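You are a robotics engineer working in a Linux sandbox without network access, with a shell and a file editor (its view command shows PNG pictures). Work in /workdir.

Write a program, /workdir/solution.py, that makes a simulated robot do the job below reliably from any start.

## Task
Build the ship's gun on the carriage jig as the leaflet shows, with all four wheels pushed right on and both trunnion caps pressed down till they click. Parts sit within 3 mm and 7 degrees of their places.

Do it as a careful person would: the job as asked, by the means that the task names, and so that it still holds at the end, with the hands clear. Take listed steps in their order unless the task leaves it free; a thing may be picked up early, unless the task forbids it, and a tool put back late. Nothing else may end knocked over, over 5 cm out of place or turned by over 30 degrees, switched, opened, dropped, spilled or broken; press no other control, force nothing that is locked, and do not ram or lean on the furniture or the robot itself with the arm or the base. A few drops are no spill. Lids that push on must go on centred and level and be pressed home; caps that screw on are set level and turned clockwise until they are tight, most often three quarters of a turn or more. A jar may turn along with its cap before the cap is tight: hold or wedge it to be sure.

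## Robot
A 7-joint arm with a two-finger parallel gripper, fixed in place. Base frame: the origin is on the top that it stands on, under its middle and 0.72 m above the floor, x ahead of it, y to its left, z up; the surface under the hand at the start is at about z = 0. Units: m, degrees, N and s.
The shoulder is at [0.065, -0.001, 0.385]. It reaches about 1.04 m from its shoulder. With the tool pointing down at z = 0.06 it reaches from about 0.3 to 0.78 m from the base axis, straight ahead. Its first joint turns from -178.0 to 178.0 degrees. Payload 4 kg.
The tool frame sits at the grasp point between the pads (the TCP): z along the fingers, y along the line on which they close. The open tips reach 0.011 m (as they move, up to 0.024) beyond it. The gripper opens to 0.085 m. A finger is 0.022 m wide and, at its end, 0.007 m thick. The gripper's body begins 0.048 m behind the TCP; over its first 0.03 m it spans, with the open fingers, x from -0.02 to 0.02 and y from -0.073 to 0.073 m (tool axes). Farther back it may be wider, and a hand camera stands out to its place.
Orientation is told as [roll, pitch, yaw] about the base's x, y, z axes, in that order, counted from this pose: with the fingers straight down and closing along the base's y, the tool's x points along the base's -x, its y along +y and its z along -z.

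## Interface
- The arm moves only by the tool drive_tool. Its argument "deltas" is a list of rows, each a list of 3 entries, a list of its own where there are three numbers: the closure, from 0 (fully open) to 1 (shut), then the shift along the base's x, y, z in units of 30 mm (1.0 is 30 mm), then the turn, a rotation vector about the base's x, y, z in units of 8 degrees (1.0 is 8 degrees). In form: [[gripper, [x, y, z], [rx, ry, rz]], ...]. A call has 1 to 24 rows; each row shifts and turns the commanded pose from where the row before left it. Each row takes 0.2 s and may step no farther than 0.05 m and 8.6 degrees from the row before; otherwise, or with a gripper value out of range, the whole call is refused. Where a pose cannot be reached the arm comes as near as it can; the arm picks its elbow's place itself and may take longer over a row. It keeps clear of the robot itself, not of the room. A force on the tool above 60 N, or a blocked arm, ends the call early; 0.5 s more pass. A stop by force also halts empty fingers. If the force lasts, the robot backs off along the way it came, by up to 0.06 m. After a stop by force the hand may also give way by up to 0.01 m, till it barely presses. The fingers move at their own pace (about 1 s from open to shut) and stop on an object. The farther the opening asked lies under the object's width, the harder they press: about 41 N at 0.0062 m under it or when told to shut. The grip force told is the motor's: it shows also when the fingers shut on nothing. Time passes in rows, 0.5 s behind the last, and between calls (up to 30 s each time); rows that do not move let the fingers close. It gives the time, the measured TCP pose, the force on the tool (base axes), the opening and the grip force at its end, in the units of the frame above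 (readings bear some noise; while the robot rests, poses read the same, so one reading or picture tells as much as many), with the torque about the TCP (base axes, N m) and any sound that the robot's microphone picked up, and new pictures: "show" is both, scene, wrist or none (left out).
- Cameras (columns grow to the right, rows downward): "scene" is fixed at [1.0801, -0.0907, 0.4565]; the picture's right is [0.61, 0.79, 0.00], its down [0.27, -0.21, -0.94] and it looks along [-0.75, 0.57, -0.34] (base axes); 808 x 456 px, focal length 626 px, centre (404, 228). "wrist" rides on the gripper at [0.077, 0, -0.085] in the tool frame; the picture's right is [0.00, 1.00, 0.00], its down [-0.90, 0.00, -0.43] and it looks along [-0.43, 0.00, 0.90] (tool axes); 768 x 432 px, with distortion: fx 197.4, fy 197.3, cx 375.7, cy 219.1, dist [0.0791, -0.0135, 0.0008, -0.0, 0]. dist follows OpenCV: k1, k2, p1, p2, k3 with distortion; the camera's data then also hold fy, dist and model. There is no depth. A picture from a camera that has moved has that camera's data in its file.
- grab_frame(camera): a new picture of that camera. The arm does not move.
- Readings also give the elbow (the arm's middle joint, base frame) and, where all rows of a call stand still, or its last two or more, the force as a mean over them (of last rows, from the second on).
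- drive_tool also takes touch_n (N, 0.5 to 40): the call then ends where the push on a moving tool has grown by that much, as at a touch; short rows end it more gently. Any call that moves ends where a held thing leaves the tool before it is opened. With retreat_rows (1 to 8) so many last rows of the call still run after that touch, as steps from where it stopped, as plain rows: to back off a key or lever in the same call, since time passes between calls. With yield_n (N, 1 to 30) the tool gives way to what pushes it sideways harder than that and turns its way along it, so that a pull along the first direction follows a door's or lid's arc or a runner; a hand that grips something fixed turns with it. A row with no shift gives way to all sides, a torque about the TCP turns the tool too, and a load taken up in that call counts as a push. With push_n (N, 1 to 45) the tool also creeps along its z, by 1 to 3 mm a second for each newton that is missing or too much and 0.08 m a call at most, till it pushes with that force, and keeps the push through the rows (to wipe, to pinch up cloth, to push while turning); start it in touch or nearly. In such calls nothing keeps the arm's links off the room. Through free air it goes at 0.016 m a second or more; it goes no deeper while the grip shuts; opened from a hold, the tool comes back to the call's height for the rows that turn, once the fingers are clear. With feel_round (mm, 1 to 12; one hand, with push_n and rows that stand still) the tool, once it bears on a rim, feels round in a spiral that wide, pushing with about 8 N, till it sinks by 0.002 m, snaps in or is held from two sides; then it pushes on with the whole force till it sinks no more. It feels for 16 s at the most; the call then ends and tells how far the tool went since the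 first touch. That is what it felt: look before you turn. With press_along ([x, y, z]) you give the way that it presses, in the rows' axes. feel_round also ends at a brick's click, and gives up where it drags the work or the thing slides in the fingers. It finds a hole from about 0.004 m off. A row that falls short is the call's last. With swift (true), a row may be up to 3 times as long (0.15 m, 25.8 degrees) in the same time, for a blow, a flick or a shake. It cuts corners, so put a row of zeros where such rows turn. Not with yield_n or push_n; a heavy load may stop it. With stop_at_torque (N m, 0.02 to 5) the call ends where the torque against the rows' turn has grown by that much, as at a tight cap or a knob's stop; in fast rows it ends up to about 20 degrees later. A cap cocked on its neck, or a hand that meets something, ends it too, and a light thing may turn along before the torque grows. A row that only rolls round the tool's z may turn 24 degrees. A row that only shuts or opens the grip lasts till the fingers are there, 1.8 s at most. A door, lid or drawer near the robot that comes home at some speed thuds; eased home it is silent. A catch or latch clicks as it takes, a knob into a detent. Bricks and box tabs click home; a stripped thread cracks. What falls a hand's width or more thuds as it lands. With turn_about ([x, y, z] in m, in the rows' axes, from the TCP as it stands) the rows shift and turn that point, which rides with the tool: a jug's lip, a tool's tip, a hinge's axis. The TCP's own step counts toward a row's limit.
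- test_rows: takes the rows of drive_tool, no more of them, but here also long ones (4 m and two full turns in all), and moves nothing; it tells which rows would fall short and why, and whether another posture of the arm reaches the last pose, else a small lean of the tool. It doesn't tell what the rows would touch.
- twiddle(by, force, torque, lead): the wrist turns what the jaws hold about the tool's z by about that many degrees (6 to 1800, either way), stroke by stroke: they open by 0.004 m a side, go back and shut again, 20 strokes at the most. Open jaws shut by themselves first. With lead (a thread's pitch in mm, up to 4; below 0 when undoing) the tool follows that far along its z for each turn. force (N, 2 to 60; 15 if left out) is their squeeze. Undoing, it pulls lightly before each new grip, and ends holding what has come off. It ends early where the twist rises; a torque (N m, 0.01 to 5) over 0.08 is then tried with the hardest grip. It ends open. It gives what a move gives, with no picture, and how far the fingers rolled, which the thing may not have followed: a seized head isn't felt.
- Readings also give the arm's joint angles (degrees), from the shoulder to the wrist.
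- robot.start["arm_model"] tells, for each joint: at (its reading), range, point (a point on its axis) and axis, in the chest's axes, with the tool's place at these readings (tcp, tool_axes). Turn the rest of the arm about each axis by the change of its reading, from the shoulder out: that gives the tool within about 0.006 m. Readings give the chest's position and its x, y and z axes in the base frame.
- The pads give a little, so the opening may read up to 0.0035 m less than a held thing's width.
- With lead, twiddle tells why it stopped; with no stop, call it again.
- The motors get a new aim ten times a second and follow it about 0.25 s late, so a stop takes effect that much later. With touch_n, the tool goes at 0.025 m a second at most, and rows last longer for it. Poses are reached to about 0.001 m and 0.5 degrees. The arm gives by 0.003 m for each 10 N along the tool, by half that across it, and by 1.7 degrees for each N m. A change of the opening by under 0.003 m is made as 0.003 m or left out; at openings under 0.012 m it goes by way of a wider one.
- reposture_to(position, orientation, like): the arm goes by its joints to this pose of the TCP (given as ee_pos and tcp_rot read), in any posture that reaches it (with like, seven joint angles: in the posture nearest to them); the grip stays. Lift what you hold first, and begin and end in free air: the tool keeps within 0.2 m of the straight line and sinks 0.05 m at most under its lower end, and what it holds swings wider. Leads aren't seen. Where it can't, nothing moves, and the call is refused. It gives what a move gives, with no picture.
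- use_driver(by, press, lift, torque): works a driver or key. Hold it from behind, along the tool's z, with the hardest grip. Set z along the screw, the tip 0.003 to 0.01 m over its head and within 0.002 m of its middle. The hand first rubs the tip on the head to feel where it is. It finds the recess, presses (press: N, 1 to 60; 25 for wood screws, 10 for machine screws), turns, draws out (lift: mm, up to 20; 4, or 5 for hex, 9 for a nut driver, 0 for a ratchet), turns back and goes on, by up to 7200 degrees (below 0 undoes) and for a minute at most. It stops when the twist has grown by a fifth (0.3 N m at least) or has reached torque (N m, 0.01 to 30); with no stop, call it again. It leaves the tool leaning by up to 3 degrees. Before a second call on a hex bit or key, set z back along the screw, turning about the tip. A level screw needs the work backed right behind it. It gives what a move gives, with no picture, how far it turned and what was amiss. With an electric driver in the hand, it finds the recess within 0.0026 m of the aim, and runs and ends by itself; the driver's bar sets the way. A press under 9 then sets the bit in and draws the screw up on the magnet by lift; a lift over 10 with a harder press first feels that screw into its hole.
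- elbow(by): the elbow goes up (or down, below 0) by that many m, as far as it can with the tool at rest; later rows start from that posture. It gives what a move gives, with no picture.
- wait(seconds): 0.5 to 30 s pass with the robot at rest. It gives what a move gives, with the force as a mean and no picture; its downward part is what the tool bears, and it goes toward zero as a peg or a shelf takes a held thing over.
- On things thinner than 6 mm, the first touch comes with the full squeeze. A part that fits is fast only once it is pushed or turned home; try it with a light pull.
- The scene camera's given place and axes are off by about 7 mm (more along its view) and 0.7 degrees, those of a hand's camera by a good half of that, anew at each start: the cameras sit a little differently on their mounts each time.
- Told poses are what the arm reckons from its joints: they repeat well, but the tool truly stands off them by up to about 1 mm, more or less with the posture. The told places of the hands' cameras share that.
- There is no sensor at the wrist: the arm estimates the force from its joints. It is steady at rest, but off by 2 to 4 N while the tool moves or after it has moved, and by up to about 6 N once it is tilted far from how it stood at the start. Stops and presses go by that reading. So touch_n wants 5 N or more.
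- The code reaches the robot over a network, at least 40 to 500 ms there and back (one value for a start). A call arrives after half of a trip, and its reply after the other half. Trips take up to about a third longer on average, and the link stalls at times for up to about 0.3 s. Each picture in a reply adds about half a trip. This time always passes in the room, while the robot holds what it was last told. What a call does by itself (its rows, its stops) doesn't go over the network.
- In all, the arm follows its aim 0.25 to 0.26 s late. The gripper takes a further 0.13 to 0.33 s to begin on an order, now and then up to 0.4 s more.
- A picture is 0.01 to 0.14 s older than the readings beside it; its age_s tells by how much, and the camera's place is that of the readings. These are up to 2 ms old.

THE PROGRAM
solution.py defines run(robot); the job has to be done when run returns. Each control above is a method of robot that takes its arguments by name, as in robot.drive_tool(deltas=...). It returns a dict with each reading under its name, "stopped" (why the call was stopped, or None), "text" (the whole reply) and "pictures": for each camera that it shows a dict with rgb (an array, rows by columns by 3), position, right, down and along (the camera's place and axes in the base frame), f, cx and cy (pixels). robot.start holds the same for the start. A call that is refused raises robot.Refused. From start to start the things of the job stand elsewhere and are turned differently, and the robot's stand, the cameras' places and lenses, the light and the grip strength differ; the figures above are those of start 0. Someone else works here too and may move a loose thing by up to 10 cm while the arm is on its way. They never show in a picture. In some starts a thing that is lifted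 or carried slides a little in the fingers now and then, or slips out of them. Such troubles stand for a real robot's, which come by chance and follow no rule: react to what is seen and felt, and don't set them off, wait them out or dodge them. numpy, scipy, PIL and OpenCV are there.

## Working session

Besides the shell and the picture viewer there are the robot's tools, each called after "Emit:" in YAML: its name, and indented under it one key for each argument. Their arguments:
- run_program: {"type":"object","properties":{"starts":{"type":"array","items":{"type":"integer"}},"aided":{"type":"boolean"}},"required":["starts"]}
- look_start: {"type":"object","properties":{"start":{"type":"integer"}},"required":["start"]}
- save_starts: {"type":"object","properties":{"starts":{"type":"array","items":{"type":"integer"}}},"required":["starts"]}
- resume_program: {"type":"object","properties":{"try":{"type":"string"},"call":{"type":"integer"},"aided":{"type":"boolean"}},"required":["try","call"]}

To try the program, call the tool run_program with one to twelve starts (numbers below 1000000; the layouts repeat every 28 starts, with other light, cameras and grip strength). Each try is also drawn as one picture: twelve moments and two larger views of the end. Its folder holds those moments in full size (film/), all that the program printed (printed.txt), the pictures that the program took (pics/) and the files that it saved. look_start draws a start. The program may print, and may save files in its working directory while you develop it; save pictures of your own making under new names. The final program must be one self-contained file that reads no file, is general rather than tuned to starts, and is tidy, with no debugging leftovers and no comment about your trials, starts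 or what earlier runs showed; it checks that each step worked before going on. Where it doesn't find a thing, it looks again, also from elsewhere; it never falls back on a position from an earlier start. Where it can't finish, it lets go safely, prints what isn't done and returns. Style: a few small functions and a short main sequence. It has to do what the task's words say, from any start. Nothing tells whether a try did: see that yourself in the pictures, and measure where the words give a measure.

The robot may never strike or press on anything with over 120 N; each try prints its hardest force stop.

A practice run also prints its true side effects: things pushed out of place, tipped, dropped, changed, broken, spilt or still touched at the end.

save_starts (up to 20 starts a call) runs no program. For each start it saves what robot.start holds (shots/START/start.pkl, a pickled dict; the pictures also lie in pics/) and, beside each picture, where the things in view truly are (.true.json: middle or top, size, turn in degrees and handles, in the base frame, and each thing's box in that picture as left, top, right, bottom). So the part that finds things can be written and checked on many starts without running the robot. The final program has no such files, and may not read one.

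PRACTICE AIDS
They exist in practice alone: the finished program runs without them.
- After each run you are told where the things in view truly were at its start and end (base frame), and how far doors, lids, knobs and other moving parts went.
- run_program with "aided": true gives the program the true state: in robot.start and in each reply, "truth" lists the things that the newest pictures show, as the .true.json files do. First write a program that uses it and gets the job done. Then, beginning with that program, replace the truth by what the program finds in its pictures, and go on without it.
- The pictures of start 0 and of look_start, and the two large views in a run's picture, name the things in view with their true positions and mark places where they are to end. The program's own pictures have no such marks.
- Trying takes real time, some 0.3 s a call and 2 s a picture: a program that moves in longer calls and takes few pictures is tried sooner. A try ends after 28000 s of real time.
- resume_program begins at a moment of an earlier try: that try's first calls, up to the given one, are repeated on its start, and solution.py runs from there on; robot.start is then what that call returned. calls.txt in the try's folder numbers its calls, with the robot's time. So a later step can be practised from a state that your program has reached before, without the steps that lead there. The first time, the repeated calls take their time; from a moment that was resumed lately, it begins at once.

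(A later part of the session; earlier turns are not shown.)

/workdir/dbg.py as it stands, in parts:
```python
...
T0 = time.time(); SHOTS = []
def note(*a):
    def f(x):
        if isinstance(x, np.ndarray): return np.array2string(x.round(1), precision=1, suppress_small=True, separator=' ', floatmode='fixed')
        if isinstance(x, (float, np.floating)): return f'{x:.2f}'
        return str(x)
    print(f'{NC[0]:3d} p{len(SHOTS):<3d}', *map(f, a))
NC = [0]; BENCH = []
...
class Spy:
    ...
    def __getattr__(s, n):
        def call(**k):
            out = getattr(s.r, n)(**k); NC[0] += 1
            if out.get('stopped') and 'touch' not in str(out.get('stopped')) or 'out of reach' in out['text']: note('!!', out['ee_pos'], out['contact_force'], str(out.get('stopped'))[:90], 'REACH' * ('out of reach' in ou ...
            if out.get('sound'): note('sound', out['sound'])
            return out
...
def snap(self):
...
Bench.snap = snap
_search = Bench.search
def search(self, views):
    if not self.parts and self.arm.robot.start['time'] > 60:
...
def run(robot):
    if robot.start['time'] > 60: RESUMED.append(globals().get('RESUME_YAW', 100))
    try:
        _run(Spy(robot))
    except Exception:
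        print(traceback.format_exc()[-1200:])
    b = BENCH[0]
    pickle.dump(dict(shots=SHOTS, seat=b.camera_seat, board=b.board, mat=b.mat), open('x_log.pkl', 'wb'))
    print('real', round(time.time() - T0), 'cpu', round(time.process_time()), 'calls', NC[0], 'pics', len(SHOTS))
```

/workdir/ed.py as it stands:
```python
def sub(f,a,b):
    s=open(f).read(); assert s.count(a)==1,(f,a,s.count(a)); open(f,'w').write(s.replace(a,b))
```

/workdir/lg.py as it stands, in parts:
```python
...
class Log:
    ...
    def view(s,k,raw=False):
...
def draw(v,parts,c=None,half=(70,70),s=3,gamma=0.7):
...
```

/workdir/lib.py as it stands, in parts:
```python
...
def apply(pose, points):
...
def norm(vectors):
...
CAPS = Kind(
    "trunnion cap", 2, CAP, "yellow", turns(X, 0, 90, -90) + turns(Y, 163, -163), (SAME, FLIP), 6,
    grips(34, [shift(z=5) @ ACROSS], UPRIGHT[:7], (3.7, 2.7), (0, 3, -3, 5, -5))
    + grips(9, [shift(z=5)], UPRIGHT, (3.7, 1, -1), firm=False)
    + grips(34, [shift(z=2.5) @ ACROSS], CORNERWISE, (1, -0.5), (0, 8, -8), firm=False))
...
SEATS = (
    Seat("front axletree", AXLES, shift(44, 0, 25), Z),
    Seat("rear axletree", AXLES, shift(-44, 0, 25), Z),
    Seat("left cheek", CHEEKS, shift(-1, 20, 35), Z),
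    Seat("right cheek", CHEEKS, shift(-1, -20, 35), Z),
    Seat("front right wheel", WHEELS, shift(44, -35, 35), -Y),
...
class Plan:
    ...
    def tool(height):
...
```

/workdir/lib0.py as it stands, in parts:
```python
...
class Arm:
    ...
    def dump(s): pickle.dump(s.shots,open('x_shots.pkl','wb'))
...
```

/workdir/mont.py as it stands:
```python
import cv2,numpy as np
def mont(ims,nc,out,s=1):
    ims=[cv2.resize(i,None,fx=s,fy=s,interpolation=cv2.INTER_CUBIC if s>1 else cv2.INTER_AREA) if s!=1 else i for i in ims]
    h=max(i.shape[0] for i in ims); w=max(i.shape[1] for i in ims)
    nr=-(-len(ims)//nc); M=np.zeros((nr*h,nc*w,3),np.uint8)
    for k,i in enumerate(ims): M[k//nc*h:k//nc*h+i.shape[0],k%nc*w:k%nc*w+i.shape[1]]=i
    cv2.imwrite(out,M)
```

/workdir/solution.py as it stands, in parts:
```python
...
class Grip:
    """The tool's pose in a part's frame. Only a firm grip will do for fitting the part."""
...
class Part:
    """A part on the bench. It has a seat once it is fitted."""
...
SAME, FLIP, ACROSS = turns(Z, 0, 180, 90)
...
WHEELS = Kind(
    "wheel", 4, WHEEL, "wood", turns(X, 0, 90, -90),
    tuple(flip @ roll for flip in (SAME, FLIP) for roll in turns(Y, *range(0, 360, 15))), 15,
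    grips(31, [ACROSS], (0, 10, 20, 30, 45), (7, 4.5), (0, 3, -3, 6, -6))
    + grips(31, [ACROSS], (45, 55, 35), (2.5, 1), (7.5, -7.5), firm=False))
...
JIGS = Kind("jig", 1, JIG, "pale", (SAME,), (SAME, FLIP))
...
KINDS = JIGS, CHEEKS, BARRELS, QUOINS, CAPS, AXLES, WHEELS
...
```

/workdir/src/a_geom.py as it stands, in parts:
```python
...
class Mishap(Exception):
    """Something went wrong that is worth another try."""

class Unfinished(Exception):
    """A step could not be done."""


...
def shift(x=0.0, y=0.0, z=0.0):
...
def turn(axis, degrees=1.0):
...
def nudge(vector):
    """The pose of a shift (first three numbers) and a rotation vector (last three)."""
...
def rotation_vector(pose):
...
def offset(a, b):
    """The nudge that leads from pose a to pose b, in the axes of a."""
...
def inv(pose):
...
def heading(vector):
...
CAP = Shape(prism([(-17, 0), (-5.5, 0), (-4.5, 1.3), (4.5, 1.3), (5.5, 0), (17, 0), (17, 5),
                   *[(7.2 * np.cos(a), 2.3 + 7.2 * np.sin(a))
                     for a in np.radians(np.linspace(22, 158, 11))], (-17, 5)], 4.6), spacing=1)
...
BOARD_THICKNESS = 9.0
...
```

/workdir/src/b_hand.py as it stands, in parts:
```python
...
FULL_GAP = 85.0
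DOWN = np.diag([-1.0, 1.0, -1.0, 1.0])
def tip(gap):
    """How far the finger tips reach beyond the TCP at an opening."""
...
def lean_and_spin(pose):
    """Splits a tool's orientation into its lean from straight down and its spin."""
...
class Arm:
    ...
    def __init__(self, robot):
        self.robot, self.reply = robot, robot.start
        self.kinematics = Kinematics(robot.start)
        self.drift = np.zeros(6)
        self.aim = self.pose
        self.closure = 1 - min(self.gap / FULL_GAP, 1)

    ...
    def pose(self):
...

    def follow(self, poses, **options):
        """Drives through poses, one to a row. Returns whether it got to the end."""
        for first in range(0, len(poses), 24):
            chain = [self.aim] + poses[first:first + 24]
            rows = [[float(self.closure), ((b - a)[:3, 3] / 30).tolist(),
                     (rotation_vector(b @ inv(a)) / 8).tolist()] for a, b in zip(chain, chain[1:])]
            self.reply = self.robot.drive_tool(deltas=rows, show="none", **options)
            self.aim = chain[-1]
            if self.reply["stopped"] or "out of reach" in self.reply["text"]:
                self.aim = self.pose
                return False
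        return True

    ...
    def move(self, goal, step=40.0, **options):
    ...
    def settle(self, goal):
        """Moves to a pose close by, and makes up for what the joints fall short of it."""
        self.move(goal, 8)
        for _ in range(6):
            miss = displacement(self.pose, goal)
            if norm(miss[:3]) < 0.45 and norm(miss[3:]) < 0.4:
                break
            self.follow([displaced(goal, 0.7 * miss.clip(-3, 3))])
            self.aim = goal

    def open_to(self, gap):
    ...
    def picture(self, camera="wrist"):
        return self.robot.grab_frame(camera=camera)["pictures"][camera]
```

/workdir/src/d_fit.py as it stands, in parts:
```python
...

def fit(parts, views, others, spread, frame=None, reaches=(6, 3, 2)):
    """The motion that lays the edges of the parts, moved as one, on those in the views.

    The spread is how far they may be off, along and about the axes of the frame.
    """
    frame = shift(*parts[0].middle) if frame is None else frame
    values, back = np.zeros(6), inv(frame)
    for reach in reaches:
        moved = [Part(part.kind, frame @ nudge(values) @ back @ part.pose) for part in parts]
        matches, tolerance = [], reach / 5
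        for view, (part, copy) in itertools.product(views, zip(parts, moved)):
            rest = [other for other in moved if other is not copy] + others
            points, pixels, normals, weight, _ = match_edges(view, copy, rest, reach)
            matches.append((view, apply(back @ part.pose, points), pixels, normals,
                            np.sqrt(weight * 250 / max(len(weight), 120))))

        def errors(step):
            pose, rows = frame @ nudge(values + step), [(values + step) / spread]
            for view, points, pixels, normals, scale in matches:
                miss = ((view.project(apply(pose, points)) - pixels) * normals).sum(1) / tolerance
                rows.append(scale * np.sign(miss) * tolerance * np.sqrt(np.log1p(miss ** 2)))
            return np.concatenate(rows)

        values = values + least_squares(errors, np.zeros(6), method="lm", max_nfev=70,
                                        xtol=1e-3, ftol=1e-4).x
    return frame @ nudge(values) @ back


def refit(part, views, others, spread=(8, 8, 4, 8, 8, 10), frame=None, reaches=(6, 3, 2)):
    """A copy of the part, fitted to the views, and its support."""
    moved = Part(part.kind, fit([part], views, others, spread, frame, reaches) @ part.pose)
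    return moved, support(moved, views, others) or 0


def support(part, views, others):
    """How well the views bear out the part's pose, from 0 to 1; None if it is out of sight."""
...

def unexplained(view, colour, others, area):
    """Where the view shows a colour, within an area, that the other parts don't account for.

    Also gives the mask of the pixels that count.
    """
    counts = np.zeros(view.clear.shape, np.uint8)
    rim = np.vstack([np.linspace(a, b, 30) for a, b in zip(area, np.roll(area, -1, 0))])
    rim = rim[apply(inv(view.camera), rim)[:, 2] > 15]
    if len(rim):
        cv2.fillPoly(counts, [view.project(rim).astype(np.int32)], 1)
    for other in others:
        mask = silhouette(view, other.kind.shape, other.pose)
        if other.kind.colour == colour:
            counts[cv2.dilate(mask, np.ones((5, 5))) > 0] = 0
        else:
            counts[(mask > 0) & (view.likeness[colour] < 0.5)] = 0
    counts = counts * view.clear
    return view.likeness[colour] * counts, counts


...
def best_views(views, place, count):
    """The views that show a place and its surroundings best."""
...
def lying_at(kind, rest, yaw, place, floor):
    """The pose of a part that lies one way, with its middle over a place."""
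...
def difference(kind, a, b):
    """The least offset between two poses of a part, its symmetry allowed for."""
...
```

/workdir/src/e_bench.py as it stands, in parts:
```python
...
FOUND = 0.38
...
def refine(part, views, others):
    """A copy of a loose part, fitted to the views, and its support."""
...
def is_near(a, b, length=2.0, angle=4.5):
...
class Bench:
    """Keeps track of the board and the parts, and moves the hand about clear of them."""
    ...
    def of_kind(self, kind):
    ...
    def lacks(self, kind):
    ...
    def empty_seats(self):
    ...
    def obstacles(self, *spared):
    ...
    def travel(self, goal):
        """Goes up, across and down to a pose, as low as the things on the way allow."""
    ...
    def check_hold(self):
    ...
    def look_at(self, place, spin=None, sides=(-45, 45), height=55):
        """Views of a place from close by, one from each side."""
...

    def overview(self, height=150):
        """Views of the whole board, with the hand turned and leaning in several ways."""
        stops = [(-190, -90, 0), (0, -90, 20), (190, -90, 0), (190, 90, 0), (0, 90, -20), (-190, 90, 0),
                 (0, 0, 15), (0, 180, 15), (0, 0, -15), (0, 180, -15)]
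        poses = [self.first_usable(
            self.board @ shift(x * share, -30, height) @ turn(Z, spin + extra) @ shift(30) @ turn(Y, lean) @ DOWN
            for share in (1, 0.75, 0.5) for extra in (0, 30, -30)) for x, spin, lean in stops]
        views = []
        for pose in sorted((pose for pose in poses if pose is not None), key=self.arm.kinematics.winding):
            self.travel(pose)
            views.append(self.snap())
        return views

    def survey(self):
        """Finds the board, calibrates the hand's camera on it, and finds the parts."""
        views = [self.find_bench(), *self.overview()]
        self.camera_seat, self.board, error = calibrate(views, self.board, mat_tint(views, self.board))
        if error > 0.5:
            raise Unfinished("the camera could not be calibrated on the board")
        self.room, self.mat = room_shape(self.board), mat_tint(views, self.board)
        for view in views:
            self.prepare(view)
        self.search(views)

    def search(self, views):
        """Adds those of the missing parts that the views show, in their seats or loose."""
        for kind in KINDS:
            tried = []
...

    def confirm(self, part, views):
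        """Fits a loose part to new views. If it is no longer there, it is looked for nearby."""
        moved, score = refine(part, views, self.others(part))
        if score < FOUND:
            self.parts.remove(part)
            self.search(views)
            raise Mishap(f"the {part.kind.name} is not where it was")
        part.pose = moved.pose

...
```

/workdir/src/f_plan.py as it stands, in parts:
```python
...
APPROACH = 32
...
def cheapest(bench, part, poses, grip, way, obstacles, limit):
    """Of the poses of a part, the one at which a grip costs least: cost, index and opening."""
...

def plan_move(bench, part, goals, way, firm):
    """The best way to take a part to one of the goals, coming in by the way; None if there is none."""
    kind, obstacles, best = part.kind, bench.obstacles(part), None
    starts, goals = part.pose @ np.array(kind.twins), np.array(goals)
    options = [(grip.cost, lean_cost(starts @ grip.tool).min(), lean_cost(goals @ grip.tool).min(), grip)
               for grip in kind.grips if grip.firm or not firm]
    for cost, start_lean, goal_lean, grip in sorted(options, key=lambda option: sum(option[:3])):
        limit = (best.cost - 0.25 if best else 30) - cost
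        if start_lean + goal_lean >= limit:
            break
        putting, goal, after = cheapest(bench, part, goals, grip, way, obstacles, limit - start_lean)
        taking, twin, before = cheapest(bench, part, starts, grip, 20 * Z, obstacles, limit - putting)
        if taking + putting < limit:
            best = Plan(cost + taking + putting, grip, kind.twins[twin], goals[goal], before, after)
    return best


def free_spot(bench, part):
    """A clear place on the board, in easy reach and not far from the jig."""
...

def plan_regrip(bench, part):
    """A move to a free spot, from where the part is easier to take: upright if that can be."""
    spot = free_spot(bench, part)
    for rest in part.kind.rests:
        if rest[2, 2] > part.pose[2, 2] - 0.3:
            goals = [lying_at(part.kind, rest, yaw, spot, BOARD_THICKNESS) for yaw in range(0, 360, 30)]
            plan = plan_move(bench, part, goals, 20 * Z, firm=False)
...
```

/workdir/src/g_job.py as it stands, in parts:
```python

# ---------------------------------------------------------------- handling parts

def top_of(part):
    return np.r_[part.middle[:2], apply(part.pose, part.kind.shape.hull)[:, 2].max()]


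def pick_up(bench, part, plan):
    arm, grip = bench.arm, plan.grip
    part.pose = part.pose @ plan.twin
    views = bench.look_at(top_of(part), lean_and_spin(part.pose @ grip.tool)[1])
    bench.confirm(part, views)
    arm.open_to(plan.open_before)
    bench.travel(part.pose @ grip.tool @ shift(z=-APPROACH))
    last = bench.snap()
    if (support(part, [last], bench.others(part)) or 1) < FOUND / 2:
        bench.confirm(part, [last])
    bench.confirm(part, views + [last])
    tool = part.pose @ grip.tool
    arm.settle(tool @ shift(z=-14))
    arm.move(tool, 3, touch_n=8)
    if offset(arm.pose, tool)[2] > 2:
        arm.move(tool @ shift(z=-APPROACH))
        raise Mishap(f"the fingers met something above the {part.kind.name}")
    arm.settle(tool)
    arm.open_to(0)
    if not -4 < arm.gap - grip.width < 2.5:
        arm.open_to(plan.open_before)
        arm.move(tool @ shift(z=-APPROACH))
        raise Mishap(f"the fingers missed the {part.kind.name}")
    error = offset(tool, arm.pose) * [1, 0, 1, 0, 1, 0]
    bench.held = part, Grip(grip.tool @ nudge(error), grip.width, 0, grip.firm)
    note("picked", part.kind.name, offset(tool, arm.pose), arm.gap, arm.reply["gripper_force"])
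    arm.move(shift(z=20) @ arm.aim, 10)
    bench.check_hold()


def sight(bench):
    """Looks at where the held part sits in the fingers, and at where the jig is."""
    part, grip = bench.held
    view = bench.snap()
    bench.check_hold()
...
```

View /workdir/runs/017_start26/film.png

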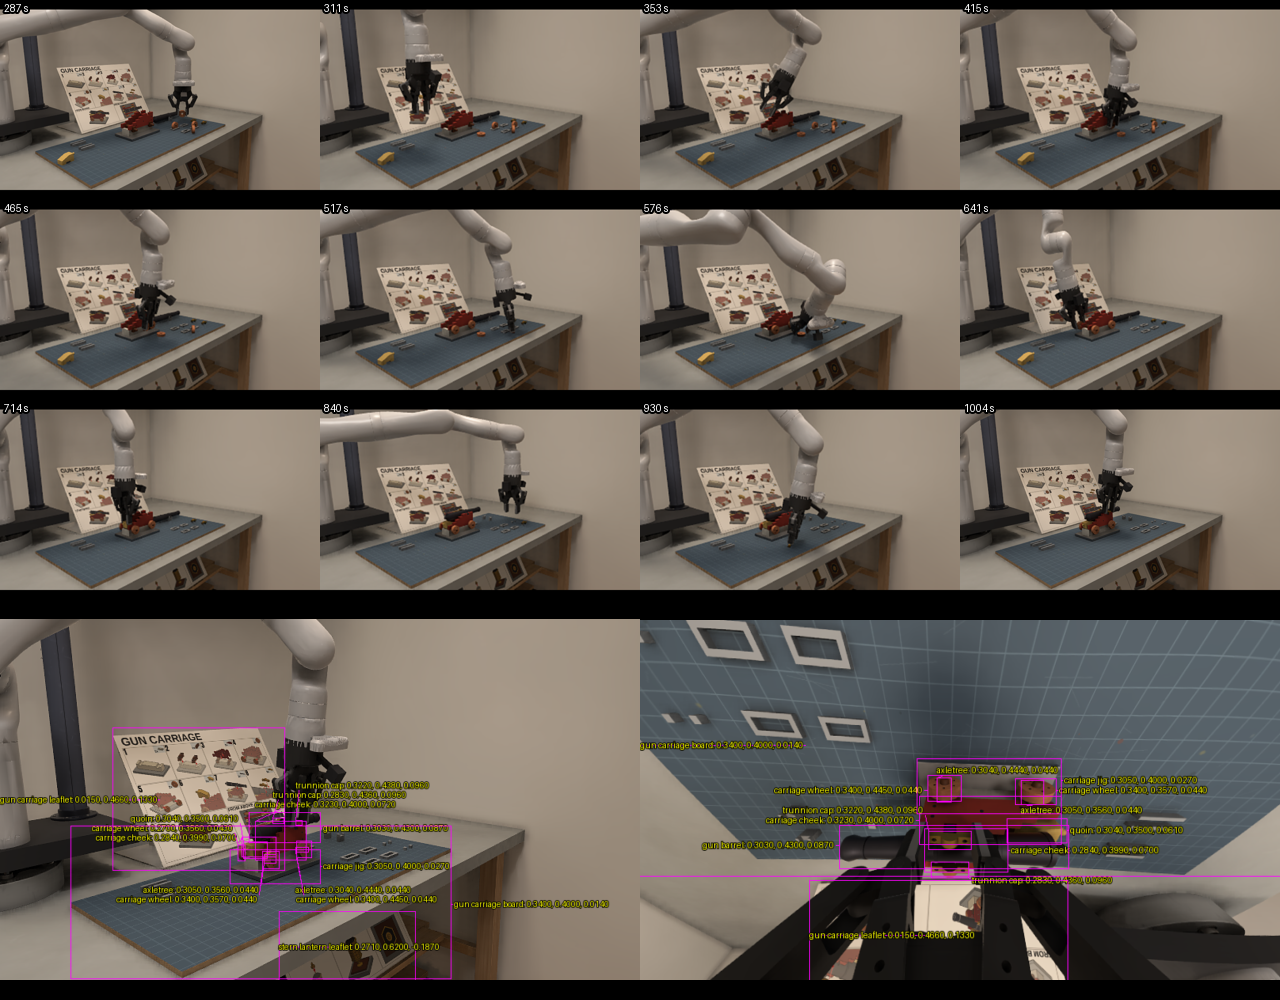

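```bash
cd /workdir && export OMP_NUM_THREADS=1 OPENBLAS_NUM_THREADS=1
python3 - <<'E'
from lg import *
L=Log('017'); ims=[]
for k in (62,63,64,65,74,76,77,78):
    v=L.view(k); caps=[p for p in v.parts if p.kind is CAPS]
    c=min(caps,key=lambda p:norm(p.middle-v.tool[:3,3])).middle
    im=draw(v,v.parts,c,(48,38),5); cv2.putText(im,str(k),(3,15),0,.55,(0,255,255),1); ims.append(im)
mont(ims,4,'v/a.png')
ims=[]
for k in (31,32,37,38,39,40,69,72):
    v=L.view(k)
    im=draw(v,v.parts,apply(v.tool,(20 if k in(39,40) else 0,0,30)),(80,63),3); cv2.putText(im,str(k),(3,15),0,.55,(0,255,255),1); ims.append(im)
mont(ims,4,'v/b.png')
E
```

```text
(no output)
```

View /workdir/v/a.png

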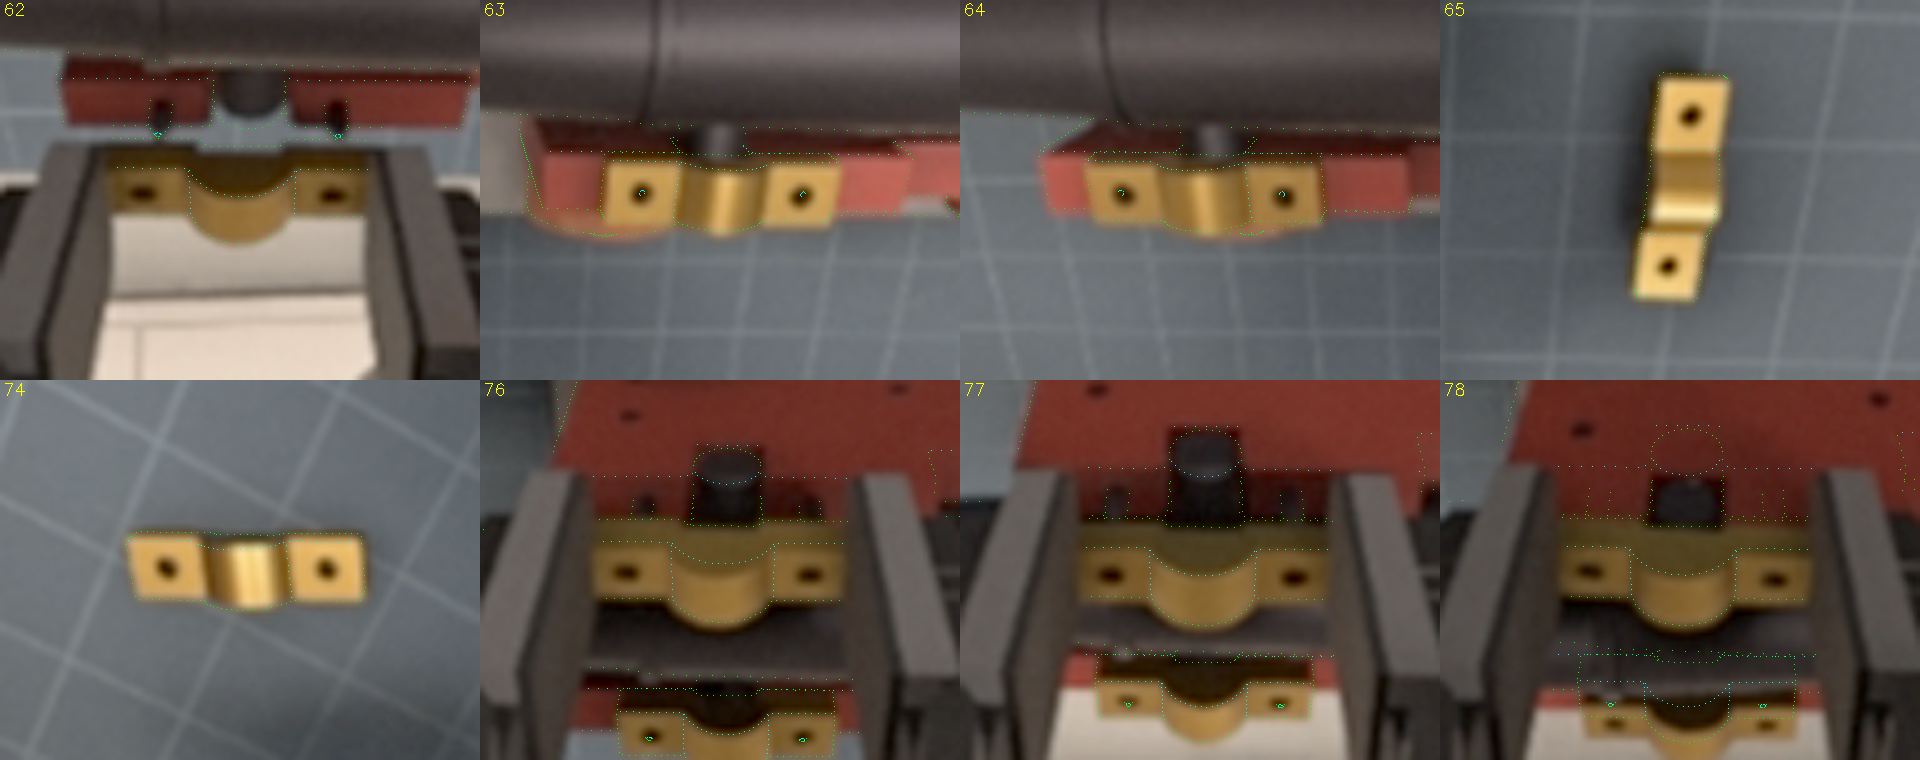

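View /workdir/v/b.png

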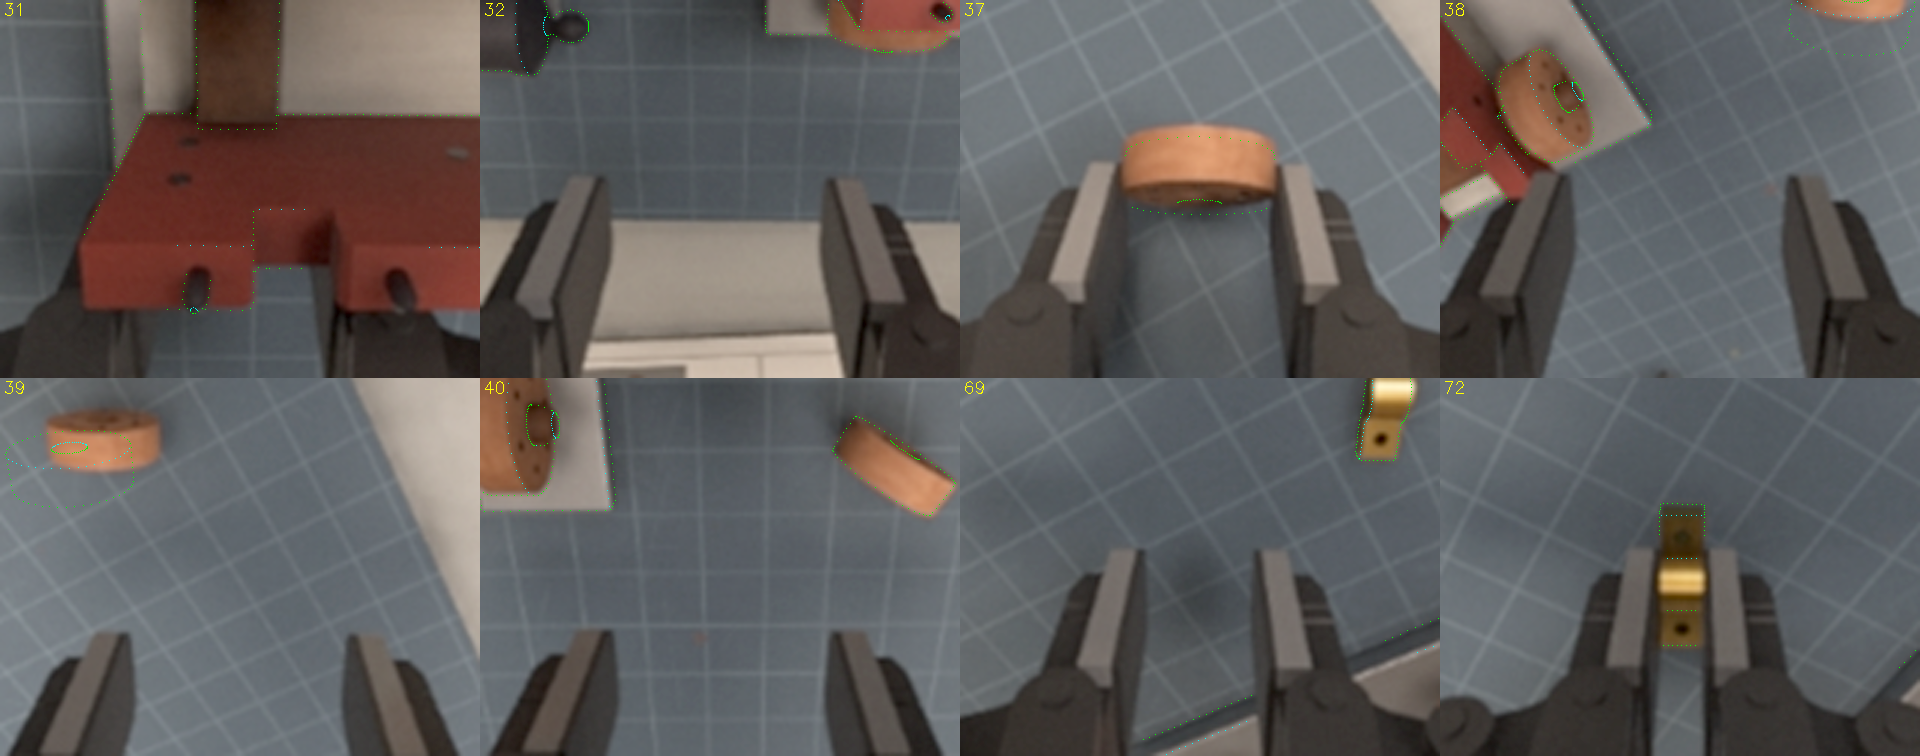

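```bash
cd /workdir && export OMP_NUM_THREADS=1 OPENBLAS_NUM_THREADS=1 && python3 - <<'E'
from ed import sub
f='src/b_hand.py'
sub(f,'''        self.drift = np.zeros(6)
''','''        self.drift, self.clicks = np.zeros(6), 0
''')
sub(f,'''            self.reply = self.robot.drive_tool(deltas=rows, show="none", **options)
''','''            self.reply = self.listen(self.robot.drive_tool(deltas=rows, show="none", **options))
''')
sub(f,'''    def follow(self, poses''','''    def listen(self, reply):
        self.clicks += any(word in str(reply.get("heard")) for word in ("snap", "click"))
        return reply

    def follow(self, poses''')
sub(f,'''        return self.robot.grab_frame(camera=camera)["pictures"][camera]''','''        return self.listen(self.robot.grab_frame(camera=camera))["pictures"][camera]''')
sub(f,'''            if norm(miss[:3]) < 0.45 and''','''            note(None, "settle", _, miss)
            if norm(miss[:3]) < 0.45 and''')

s=open('src/e_bench.py').read()
a=s.index('    def confirm(')
s=s[:a]+'''    def take_stock(self):
        """Checks where everything is, and looks for what is missing, from nearer if need be."""
        for height, shifts in ((150, (0,)), (100, (-70, 70)), (170, (-120, 120))):
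            views = [view for along in shifts for view in self.overview(height, along)]
            if not self.lacks(JIGS):
                self.locate_jig(best_views(views, self.jig.middle, 5))
            for part in [part for part in self.parts if part.kind is not JIGS]:
                self.recheck(part, best_views(views, part.middle, 4))
            self.search(views)
            if not any(map(self.lacks, KINDS)):
                return

    def recheck(self, part, views):
        """Fits a part to new views. Returns whether it is still there; if not, it is forgotten."""
        others = self.others(part)
        if part.seat:
            seen, score = refit(part, views, others, (2, 2, 2, 3, 3, 3))
            there = support(part, views, others) is None or (score > FOUND / 3 and is_near(part, seen))
            note("  check", part.seat.name, difference(part.kind, part.pose, seen.pose), score)
            if there:
                return True
        seen, score = refine(part, views, others)
        part.pose, part.seat = seen.pose, None
        if score < FOUND:
            note("  lost", part.kind.name, score)
            self.parts.remove(part)
        return score >= FOUND

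    def locate_jig(self, views, *spared):
        """Fits the jig, and all that sits on it, to new views."""
        group = [self.jig] + [part for part in self.parts if part.seat and part not in spared]
        others, best = self.others(*group), (-1, SAME)
        for x, y, yaw in itertools.product((0, 12, -12), (0, 12, -12), (0, 8, -8)):
            start = self.jig.pose @ shift(x, y) @ turn(Z, yaw) @ inv(self.jig.pose)
            motion = fit(moved(group, start), views, others, (4, 4, 0.02, 0.01, 0.01, 3)) @ start
            score = group_support(moved(group, motion), views, others)
            best = max(best, (score, motion), key=lambda found: found[0])
            if score > 0.3:
                break
        score, motion = best
        note("  jig", offset(self.jig.pose, motion @ self.jig.pose)[[0, 1, 5]], score, (x, y, yaw))
        if score < 0.15:
            raise Mishap("the jig is not where it was")
        for part in self.parts:
            if part is self.jig or part.seat:
                part.pose = motion @ part.pose
'''
open('src/e_bench.py','w').write(s)
f='src/e_bench.py'
sub(f,"    def overview(self, height=150):","    def overview(self, height=150, along=0):")
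sub(f,"self.board @ shift(x * share, -30, height)","self.board @ shift((x + along) * share, -30, height)")
sub(f,'''        self.search(views)

    def search''','''        self.search(views)
        if any(map(self.lacks, KINDS)):
            self.take_stock()

    def search''')
f='src/d_fit.py'
sub(f,'''def fit(parts, views''','''def moved(parts, motion):
    return [Part(part.kind, motion @ part.pose) for part in parts]


def fit(parts, views''')
sub(f,'''        moved = [Part(part.kind, frame @ nudge(values) @ back @ part.pose) for part in parts]
''','''        copies = moved(parts, frame @ nudge(values) @ back)
''')
sub(f,"zip(parts, moved)):","zip(parts, copies)):")
sub(f,"[other for other in moved if other","[other for other in copies if other")
sub(f,'''    moved = Part(part.kind, fit([part], views, others, spread, frame, reaches) @ part.pose)
    return moved, support(moved, views, others) or 0
''','''    copy = Part(part.kind, fit([part], views, others, spread, frame, reaches) @ part.pose)
    return copy, support(copy, views, others) or 0
''')
sub(f,'''def unexplained(view''','''def group_support(parts, views, others):
    scores = [support(part, views, others + [other for other in parts if other is not part])
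              for part in parts]
    return np.mean([score for score in scores if score is not None] or [0])


def unexplained(view''')

f='src/f_plan.py'
sub(f,'''def plan_move(bench, part, goals, way, firm):''','''def way_out(bench, part):
    """How to take a part from where it is: outwards for a wheel on its stub, otherwise up."""
    x, y, z = apply(inv(bench.jig.pose), part.middle)
    if part.kind is WHEELS and np.hypot(abs(x) - 44, z - 35) < 3.5 and 30 < abs(y) < 50:
        return bench.jig.pose[:3, 1] * (np.sign(y) * 60 - y)
    return 20 * Z


def plan_move(bench, part, goals, way, firm):''')
sub(f,"cheapest(bench, part, starts, grip, 20 * Z, obstacles, limit - putting)","cheapest(bench, part, starts, grip, out, obstacles, limit - putting)")
sub(f,'''    kind, obstacles, best = part.kind, bench.obstacles(part), None
''','''    kind, obstacles, out, best = part.kind, bench.obstacles(part), way_out(bench, part), None
''')
s=open(f).read()
s=s[:s.index('def plan_regrip')]+'''def resting_places(bench, part):
    """For each way of lying, upright first, the part's poses on a free spot."""
    spot = free_spot(bench, part)
    return [np.array([lying_at(part.kind, rest, yaw, spot, BOARD_THICKNESS) for yaw in range(0, 360, 30)])
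            for rest in part.kind.rests]


def plan_regrip(bench, part):
    """A move to a free spot, from where the part is easier to take: upright if that can be."""
    plans = (plan_move(bench, part, goals, 20 * Z, firm=False) for goals in resting_places(bench, part))
    return next(filter(None, plans), None)


def plan_release(bench):
    """A pose on a free spot in which the held part can be put down, and the opening to use."""
    part, grip = bench.held
    for goals in resting_places(bench, part):
        _, index, gap = cheapest(bench, part, goals, grip, 20 * Z, bench.obstacles(part), np.inf)
        if index is not None:
            return goals[index], gap
    return lying_at(part.kind, part.pose, 0, free_spot(bench, part), BOARD_THICKNESS), grip.width + 12
'''
open(f,'w').write(s)

open('src/g_job.py','w').write('''

# ---------------------------------------------------------------- handling parts

def top_of(part):
    return np.r_[part.middle[:2], apply(part.pose, part.kind.shape.hull)[:, 2].max()]


def confirm(bench, part, views):
    """Fits a loose part to close views. It must be where the plan had it."""
    planned = Part(part.kind, part.pose)
    if not bench.recheck(part, views):
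        raise Mishap(f"the {part.kind.name} is not where it was")
    if not is_near(planned, part, 3.5, 7):
        raise Replan()


def pick_up(bench, part, plan):
    arm, grip = bench.arm, plan.grip
    part.pose = part.pose @ plan.twin
    views = bench.look_at(top_of(part), lean_and_spin(part.pose @ grip.tool)[1])
    confirm(bench, part, views)
    arm.open_to(plan.open_before)
    bench.travel(part.pose @ grip.tool @ shift(z=-APPROACH))
    last = bench.snap()
    score = support(part, [last], bench.others(part))
    if score is not None and score < FOUND / 2:
        confirm(bench, part, [last])
    confirm(bench, part, views + [last])
    tool = part.pose @ grip.tool
    arm.settle(tool @ shift(z=-14))
    arm.move(tool, 3, touch_n=8)
    if offset(arm.pose, tool)[2] > 2:
        raise Mishap(f"the fingers met something above the {part.kind.name}")
    arm.settle(tool)
    arm.open_to(0)
    if not -4 < arm.gap - grip.width < 2.5:
        arm.open_to(plan.open_before)
        raise Mishap(f"the fingers missed the {part.kind.name}")
    error = offset(tool, arm.pose) * [1, 0, 1, 0, 1, 0]
    bench.held = part, Grip(grip.tool @ nudge(error), grip.width, 0, grip.firm)
    note("picked", part.kind.name, offset(tool, arm.pose), arm.gap, arm.reply["gripper_force"])
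    sight(bench)
    arm.move(shift(*way_out(bench, part)) @ arm.aim, 10)
    bench.check_hold()


def sight(bench):
    """Looks at where the held part sits in the fingers. Returns the view."""
    part, grip = bench.held
    view = bench.snap()
    bench.check_hold()
    others = bench.others(part)
    if support(part, [view], others) is not None:
        kept, kept_score = refit(part, [view], others, (0.4, 1.5, 0.25, 1, 0.7, 0.7), view.tool, (3, 2))
        slid, slid_score = refit(part, [view], others, (8, 1.5, 8, 1, 12, 1), view.tool, (9, 6, 3, 2))
        note("  kept", in_hand(view, part, kept), kept_score, "slid", in_hand(view, part, slid), slid_score, "TRUE", true_in_hand(view, part))
        part.pose = slid.pose if slid_score > 1.6 * kept_score and slid_score > FOUND else kept.pose
        grip.tool = inv(part.pose) @ view.tool
    return view


def insert(bench, seat, twin):
    """Slides the held part into a seat on the jig. Where it meets a rim, it feels for the way in."""
    arm, (part, grip) = bench.arm, bench.held
    entry, clicks = part.kind.entry, arm.clicks

    def tool(height):
        return bench.jig.pose @ shift(*seat.way * height) @ seat.pose @ twin @ grip.tool

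    def height():
        note("  at", apply(inv(bench.jig.pose), (arm.pose @ inv(grip.tool))[:3, 3]) - seat.pose[:3, 3], arm.force)
        return (arm.pose - tool(0))[:3, 3] @ bench.jig.pose[:3, :3] @ seat.way

    bench.travel(tool(entry + 18))
    sight(bench)
    for attempt in range(3):
        arm.move(tool(entry + 4), 8)
        bench.locate_jig([sight(bench)])
        arm.settle(tool(entry + 1.5))
        height()
        arm.move(tool(-3), 1.5, touch_n=14)
        if seat.kind is WHEELS:
            bench.locate_jig([bench.snap()])
        elif attempt and height() > 2 and arm.clicks == clicks:
            arm.follow([arm.aim] * 4, push_n=12, feel_round=3, press_along=(-seat.way).tolist())
        bench.check_hold()
        if height() < 2 or (seat.kind is CAPS and arm.clicks > clicks):
            return
    arm.move(tool(entry + 18), 8)
    raise Mishap(f"the {seat.name} did not go in")


def let_go(bench, gap):
    arm, (part, grip) = bench.arm, bench.held
    part.pose, bench.held = arm.pose @ inv(grip.tool), None
    arm.open_to(gap)
    arm.move(arm.aim @ shift(z=-APPROACH), 12)


def set_down(bench, goal, gap):
    """Puts the held part on the board, and looks at how it has come to lie."""
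    part, grip = bench.held
    bench.travel(shift(z=20) @ goal @ grip.tool)
    sight(bench)
    bench.arm.move(shift(z=-5) @ goal @ grip.tool, 1.5, touch_n=6)
    bench.check_hold()
    let_go(bench, gap)
    part.pose = goal
    if not bench.recheck(part, bench.look_at(top_of(part))):
        raise Mishap(f"the {part.kind.name} did not stay as it was put down")


def press_cap(bench, cap):
    """Presses a cap down with the shut finger tips, harder and harder, till it clicks."""
    arm, clicks = bench.arm, bench.arm.clicks
    arm.open_to(0)
    crest = apply(bench.jig.pose @ cap.seat.pose, [0, -np.sign(cap.seat.pose[1, 3]), CAP.high[2]])
    spin = lean_and_spin(arm.aim)[1]
    tool = min((shift(*crest) @ turn(Z, spin + extra) @ DOWN @ shift(z=-tip(0))
                for extra in (0, 90, -90, 180)), key=arm.kinematics.strain)
    bench.travel(shift(z=15) @ tool)
    arm.settle(shift(z=4) @ tool)
    free = arm.force
    for depth in range(3, 22, 2):
        arm.move(shift(z=-depth) @ tool, 1.5)
        note("  press", depth, (arm.pose - tool)[:3, 3], arm.force - free)
        if arm.clicks > clicks or norm(arm.force - free) > 46:
            break
    arm.move(shift(z=25) @ tool, 5)


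# ---------------------------------------------------------------- the job

def is_on_jig(bench, part):
    return (abs(apply(inv(bench.jig.pose), part.middle)[:2]) < (85, 62)).all()


def move_aside(bench, parts):
    """Moves the first of the parts that can be taken to a free spot."""
    for part in parts:
        plan = plan_regrip(bench, part)
        if plan:
            note("regrip", part.kind.name, plan.cost, offset(DOWN, plan.grip.tool), plan.open_before, plan.open_after)
            pick_up(bench, part, plan)
            set_down(bench, plan.goal, plan.open_after)
            return
    raise Mishap(f"there is no way to take the {parts[0].kind.name}")


def fit_part(bench, seat):
    """Fits a loose part into a seat, or else moves what stands in the way of that."""
    jig, kind, arm = bench.jig, seat.kind, bench.arm
    loose = [part for part in bench.parts if part.seat is None and part is not jig]
    fitting = [part for part in loose if part.kind is kind]
    strays = [part for part in loose if is_on_jig(bench, part)]
    if not fitting:
        raise Mishap(f"no {kind.name} is in sight")
    way = jig.pose[:3, :3] @ seat.way * (kind.entry + 18)
    goals = [jig.pose @ seat.pose @ twin for twin in kind.twins]
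    plans = [(plan_move(bench, part, goals, way, True), part) for part in fitting if strays in ([], [part])]
    plan, part = min(plans, key=lambda p: p[0].cost if p[0] else np.inf, default=(None, None))
    if plan is None:
        neighbours = [other for other in loose
                      if any(0 < norm(other.middle - part.middle) < 90 for part in fitting)]
        move_aside(bench, strays + fitting + neighbours)
        return
    note("plan", seat.name, plan.cost, offset(DOWN, plan.grip.tool), plan.open_before, plan.open_after)
    twin, clicks = inv(jig.pose @ seat.pose) @ plan.goal, arm.clicks
    pick_up(bench, part, plan)
    insert(bench, seat, twin)
    let_go(bench, plan.open_after)
    part.seat, part.pose = seat, jig.pose @ seat.pose
    if kind is CAPS and arm.clicks == clicks:
        press_cap(bench, part)
    views = bench.look_at(top_of(part))
    bench.locate_jig(views, part)
    if not bench.recheck(part, views) or part.seat is None:
        raise Mishap(f"the {seat.name} is not in its place")
    if kind is CAPS and arm.clicks == clicks:
        part.seat = None
        raise Mishap(f"the {seat.name} did not click")


def inspect(bench):
    """Checks the whole gun from both sides. A part that is out of place loses its seat."""
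    middle, yaw = bench.jig.middle + 50 * Z, heading(bench.jig.pose[:3, 0])
    views = [view for side in (-90, 90) for view in bench.look_at(middle, yaw + side)]
    bench.locate_jig(views)
    for part in [part for part in bench.parts if part.seat]:
        bench.recheck(part, views)


def clear_hand(bench):
    """Puts down what the hand holds, and lifts it clear."""
    arm = bench.arm
    try:
        if bench.held:
            set_down(bench, *plan_release(bench))
    except Mishap as mishap:
        print(mishap)
    if bench.held:
        arm.move(shift(z=-arm.aim[2, 3]) @ arm.aim, 3, touch_n=6)
        let_go(bench, min(arm.gap + 12, FULL_GAP))
    arm.move(arm.aim @ shift(z=-15), 8)
    arm.move(shift(z=max(0, 170 - arm.aim[2, 3])) @ arm.aim, 15)


def build(bench):
    """Fills the seats in their order, and takes stock after each mishap."""
    tries, shaken = dict.fromkeys(SEATS, 0), False
    while bench.empty_seats():
        seat = bench.empty_seats()[0]
        tries[seat] += 1
        if tries[seat] > 9:
            raise Unfinished(f"the {seat.name} could not be fitted")
        try:
            if shaken or bench.lacks(JIGS):
                clear_hand(bench)
                bench.take_stock()
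                note([part.kind.name + ("*" if part.seat else "") for part in bench.parts])
                shaken = False
                continue
            fit_part(bench, seat)
            if not bench.empty_seats():
                inspect(bench)
        except Replan:
            note("replan")
        except Mishap as mishap:
            print(mishap)
            shaken = True


def run(robot):
    bench = Bench(robot)
    try:
        bench.survey()
        note([part.kind.name + ("*" if part.seat else "") for part in bench.parts])
        build(bench)
    except (Mishap, Unfinished, robot.Refused) as trouble:
        print(trouble)
    clear_hand(bench)
    missing = [seat.name for seat in bench.empty_seats()]
    print("Not fitted: " + ", ".join(missing) if missing else "The gun is built.")
''')
sub('src/a_geom.py','''class Unfinished(Exception):''','''class Replan(Exception):
    """A part lies differently from how it was thought to."""


class Unfinished(Exception):''')
f='dbg.py'
sub(f,'''def note(*a):
''','''QUIET = []
def note(*a):
    if a[0] is None: QUIET.append((NC[0], *a[1:])); return
''')
sub(f,"if out.get('stopped') and 'touch' not in str(out.get('stopped')) or","if out.get('stopped') and 'as much as was asked' not in str(out.get('stopped')) or")
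sub(f,"if out.get('sound'): note('sound', out['sound'])","if 'heard' in out['text']: note('HEARD', repr(out.get('heard')))")
sub(f,"pickle.dump(dict(shots=SHOTS,","pickle.dump(dict(shots=SHOTS, quiet=QUIET,")
sub(f,'''_search = Bench.search
''','''def in_hand(view, part, seen):
    R = view.tool[:3, :3].T
    return np.r_[R @ (seen.middle - part.middle), R @ rotation_vector(seen.pose @ inv(part.pose))]
TRUE_NAMES = {'axletree': 'axletree', 'cheek': 'carriage cheek', 'wheel': 'carriage wheel', 'quoin': 'quoin', 'barrel': 'gun barrel', 'trunnion cap': 'trunnion cap'}
def true_in_hand(view, part):
    T = SHOTS[-1]['truth']; B = BENCH[0].board
    T = T['things'] if isinstance(T, dict) else T
    T = [t for t in T or [] if t['name'] == TRUE_NAMES[part.kind.name]]
    if not T: return None
    c = B[:3, 3].copy(); yaw = round(heading(B[:3, 0]) / 45) * 45
    c[:2] = {135: (523, -43), 45: (488, 78)}.get(yaw, np.round(c[:2] / 10) * 10)
    M = B @ inv(shift(*c) @ turn(Z, yaw))
    t = min(T, key=lambda t: norm(np.array(t['centre']) * 1000 - part.middle))
    return np.r_[view.tool[:3, :3].T @ (apply(M, np.array(t['centre']) * 1000) - part.middle), t['tilt'] - np.degrees(np.arccos(min(1, part.pose[2, 2])))]
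_search = Bench.search
''')
sub(f,"    b = BENCH[0]\n","    b = BENCH[0]\n    if b.of_kind(JIGS): pickle.dump(b.jig.pose, open('x_jig.pkl', 'wb'))\n")
E
./build.sh dbg.py && python3 -c "import solution" && python3 -m pyflakes solution.py 2>/dev/null | head
```

```text
(no output)
```

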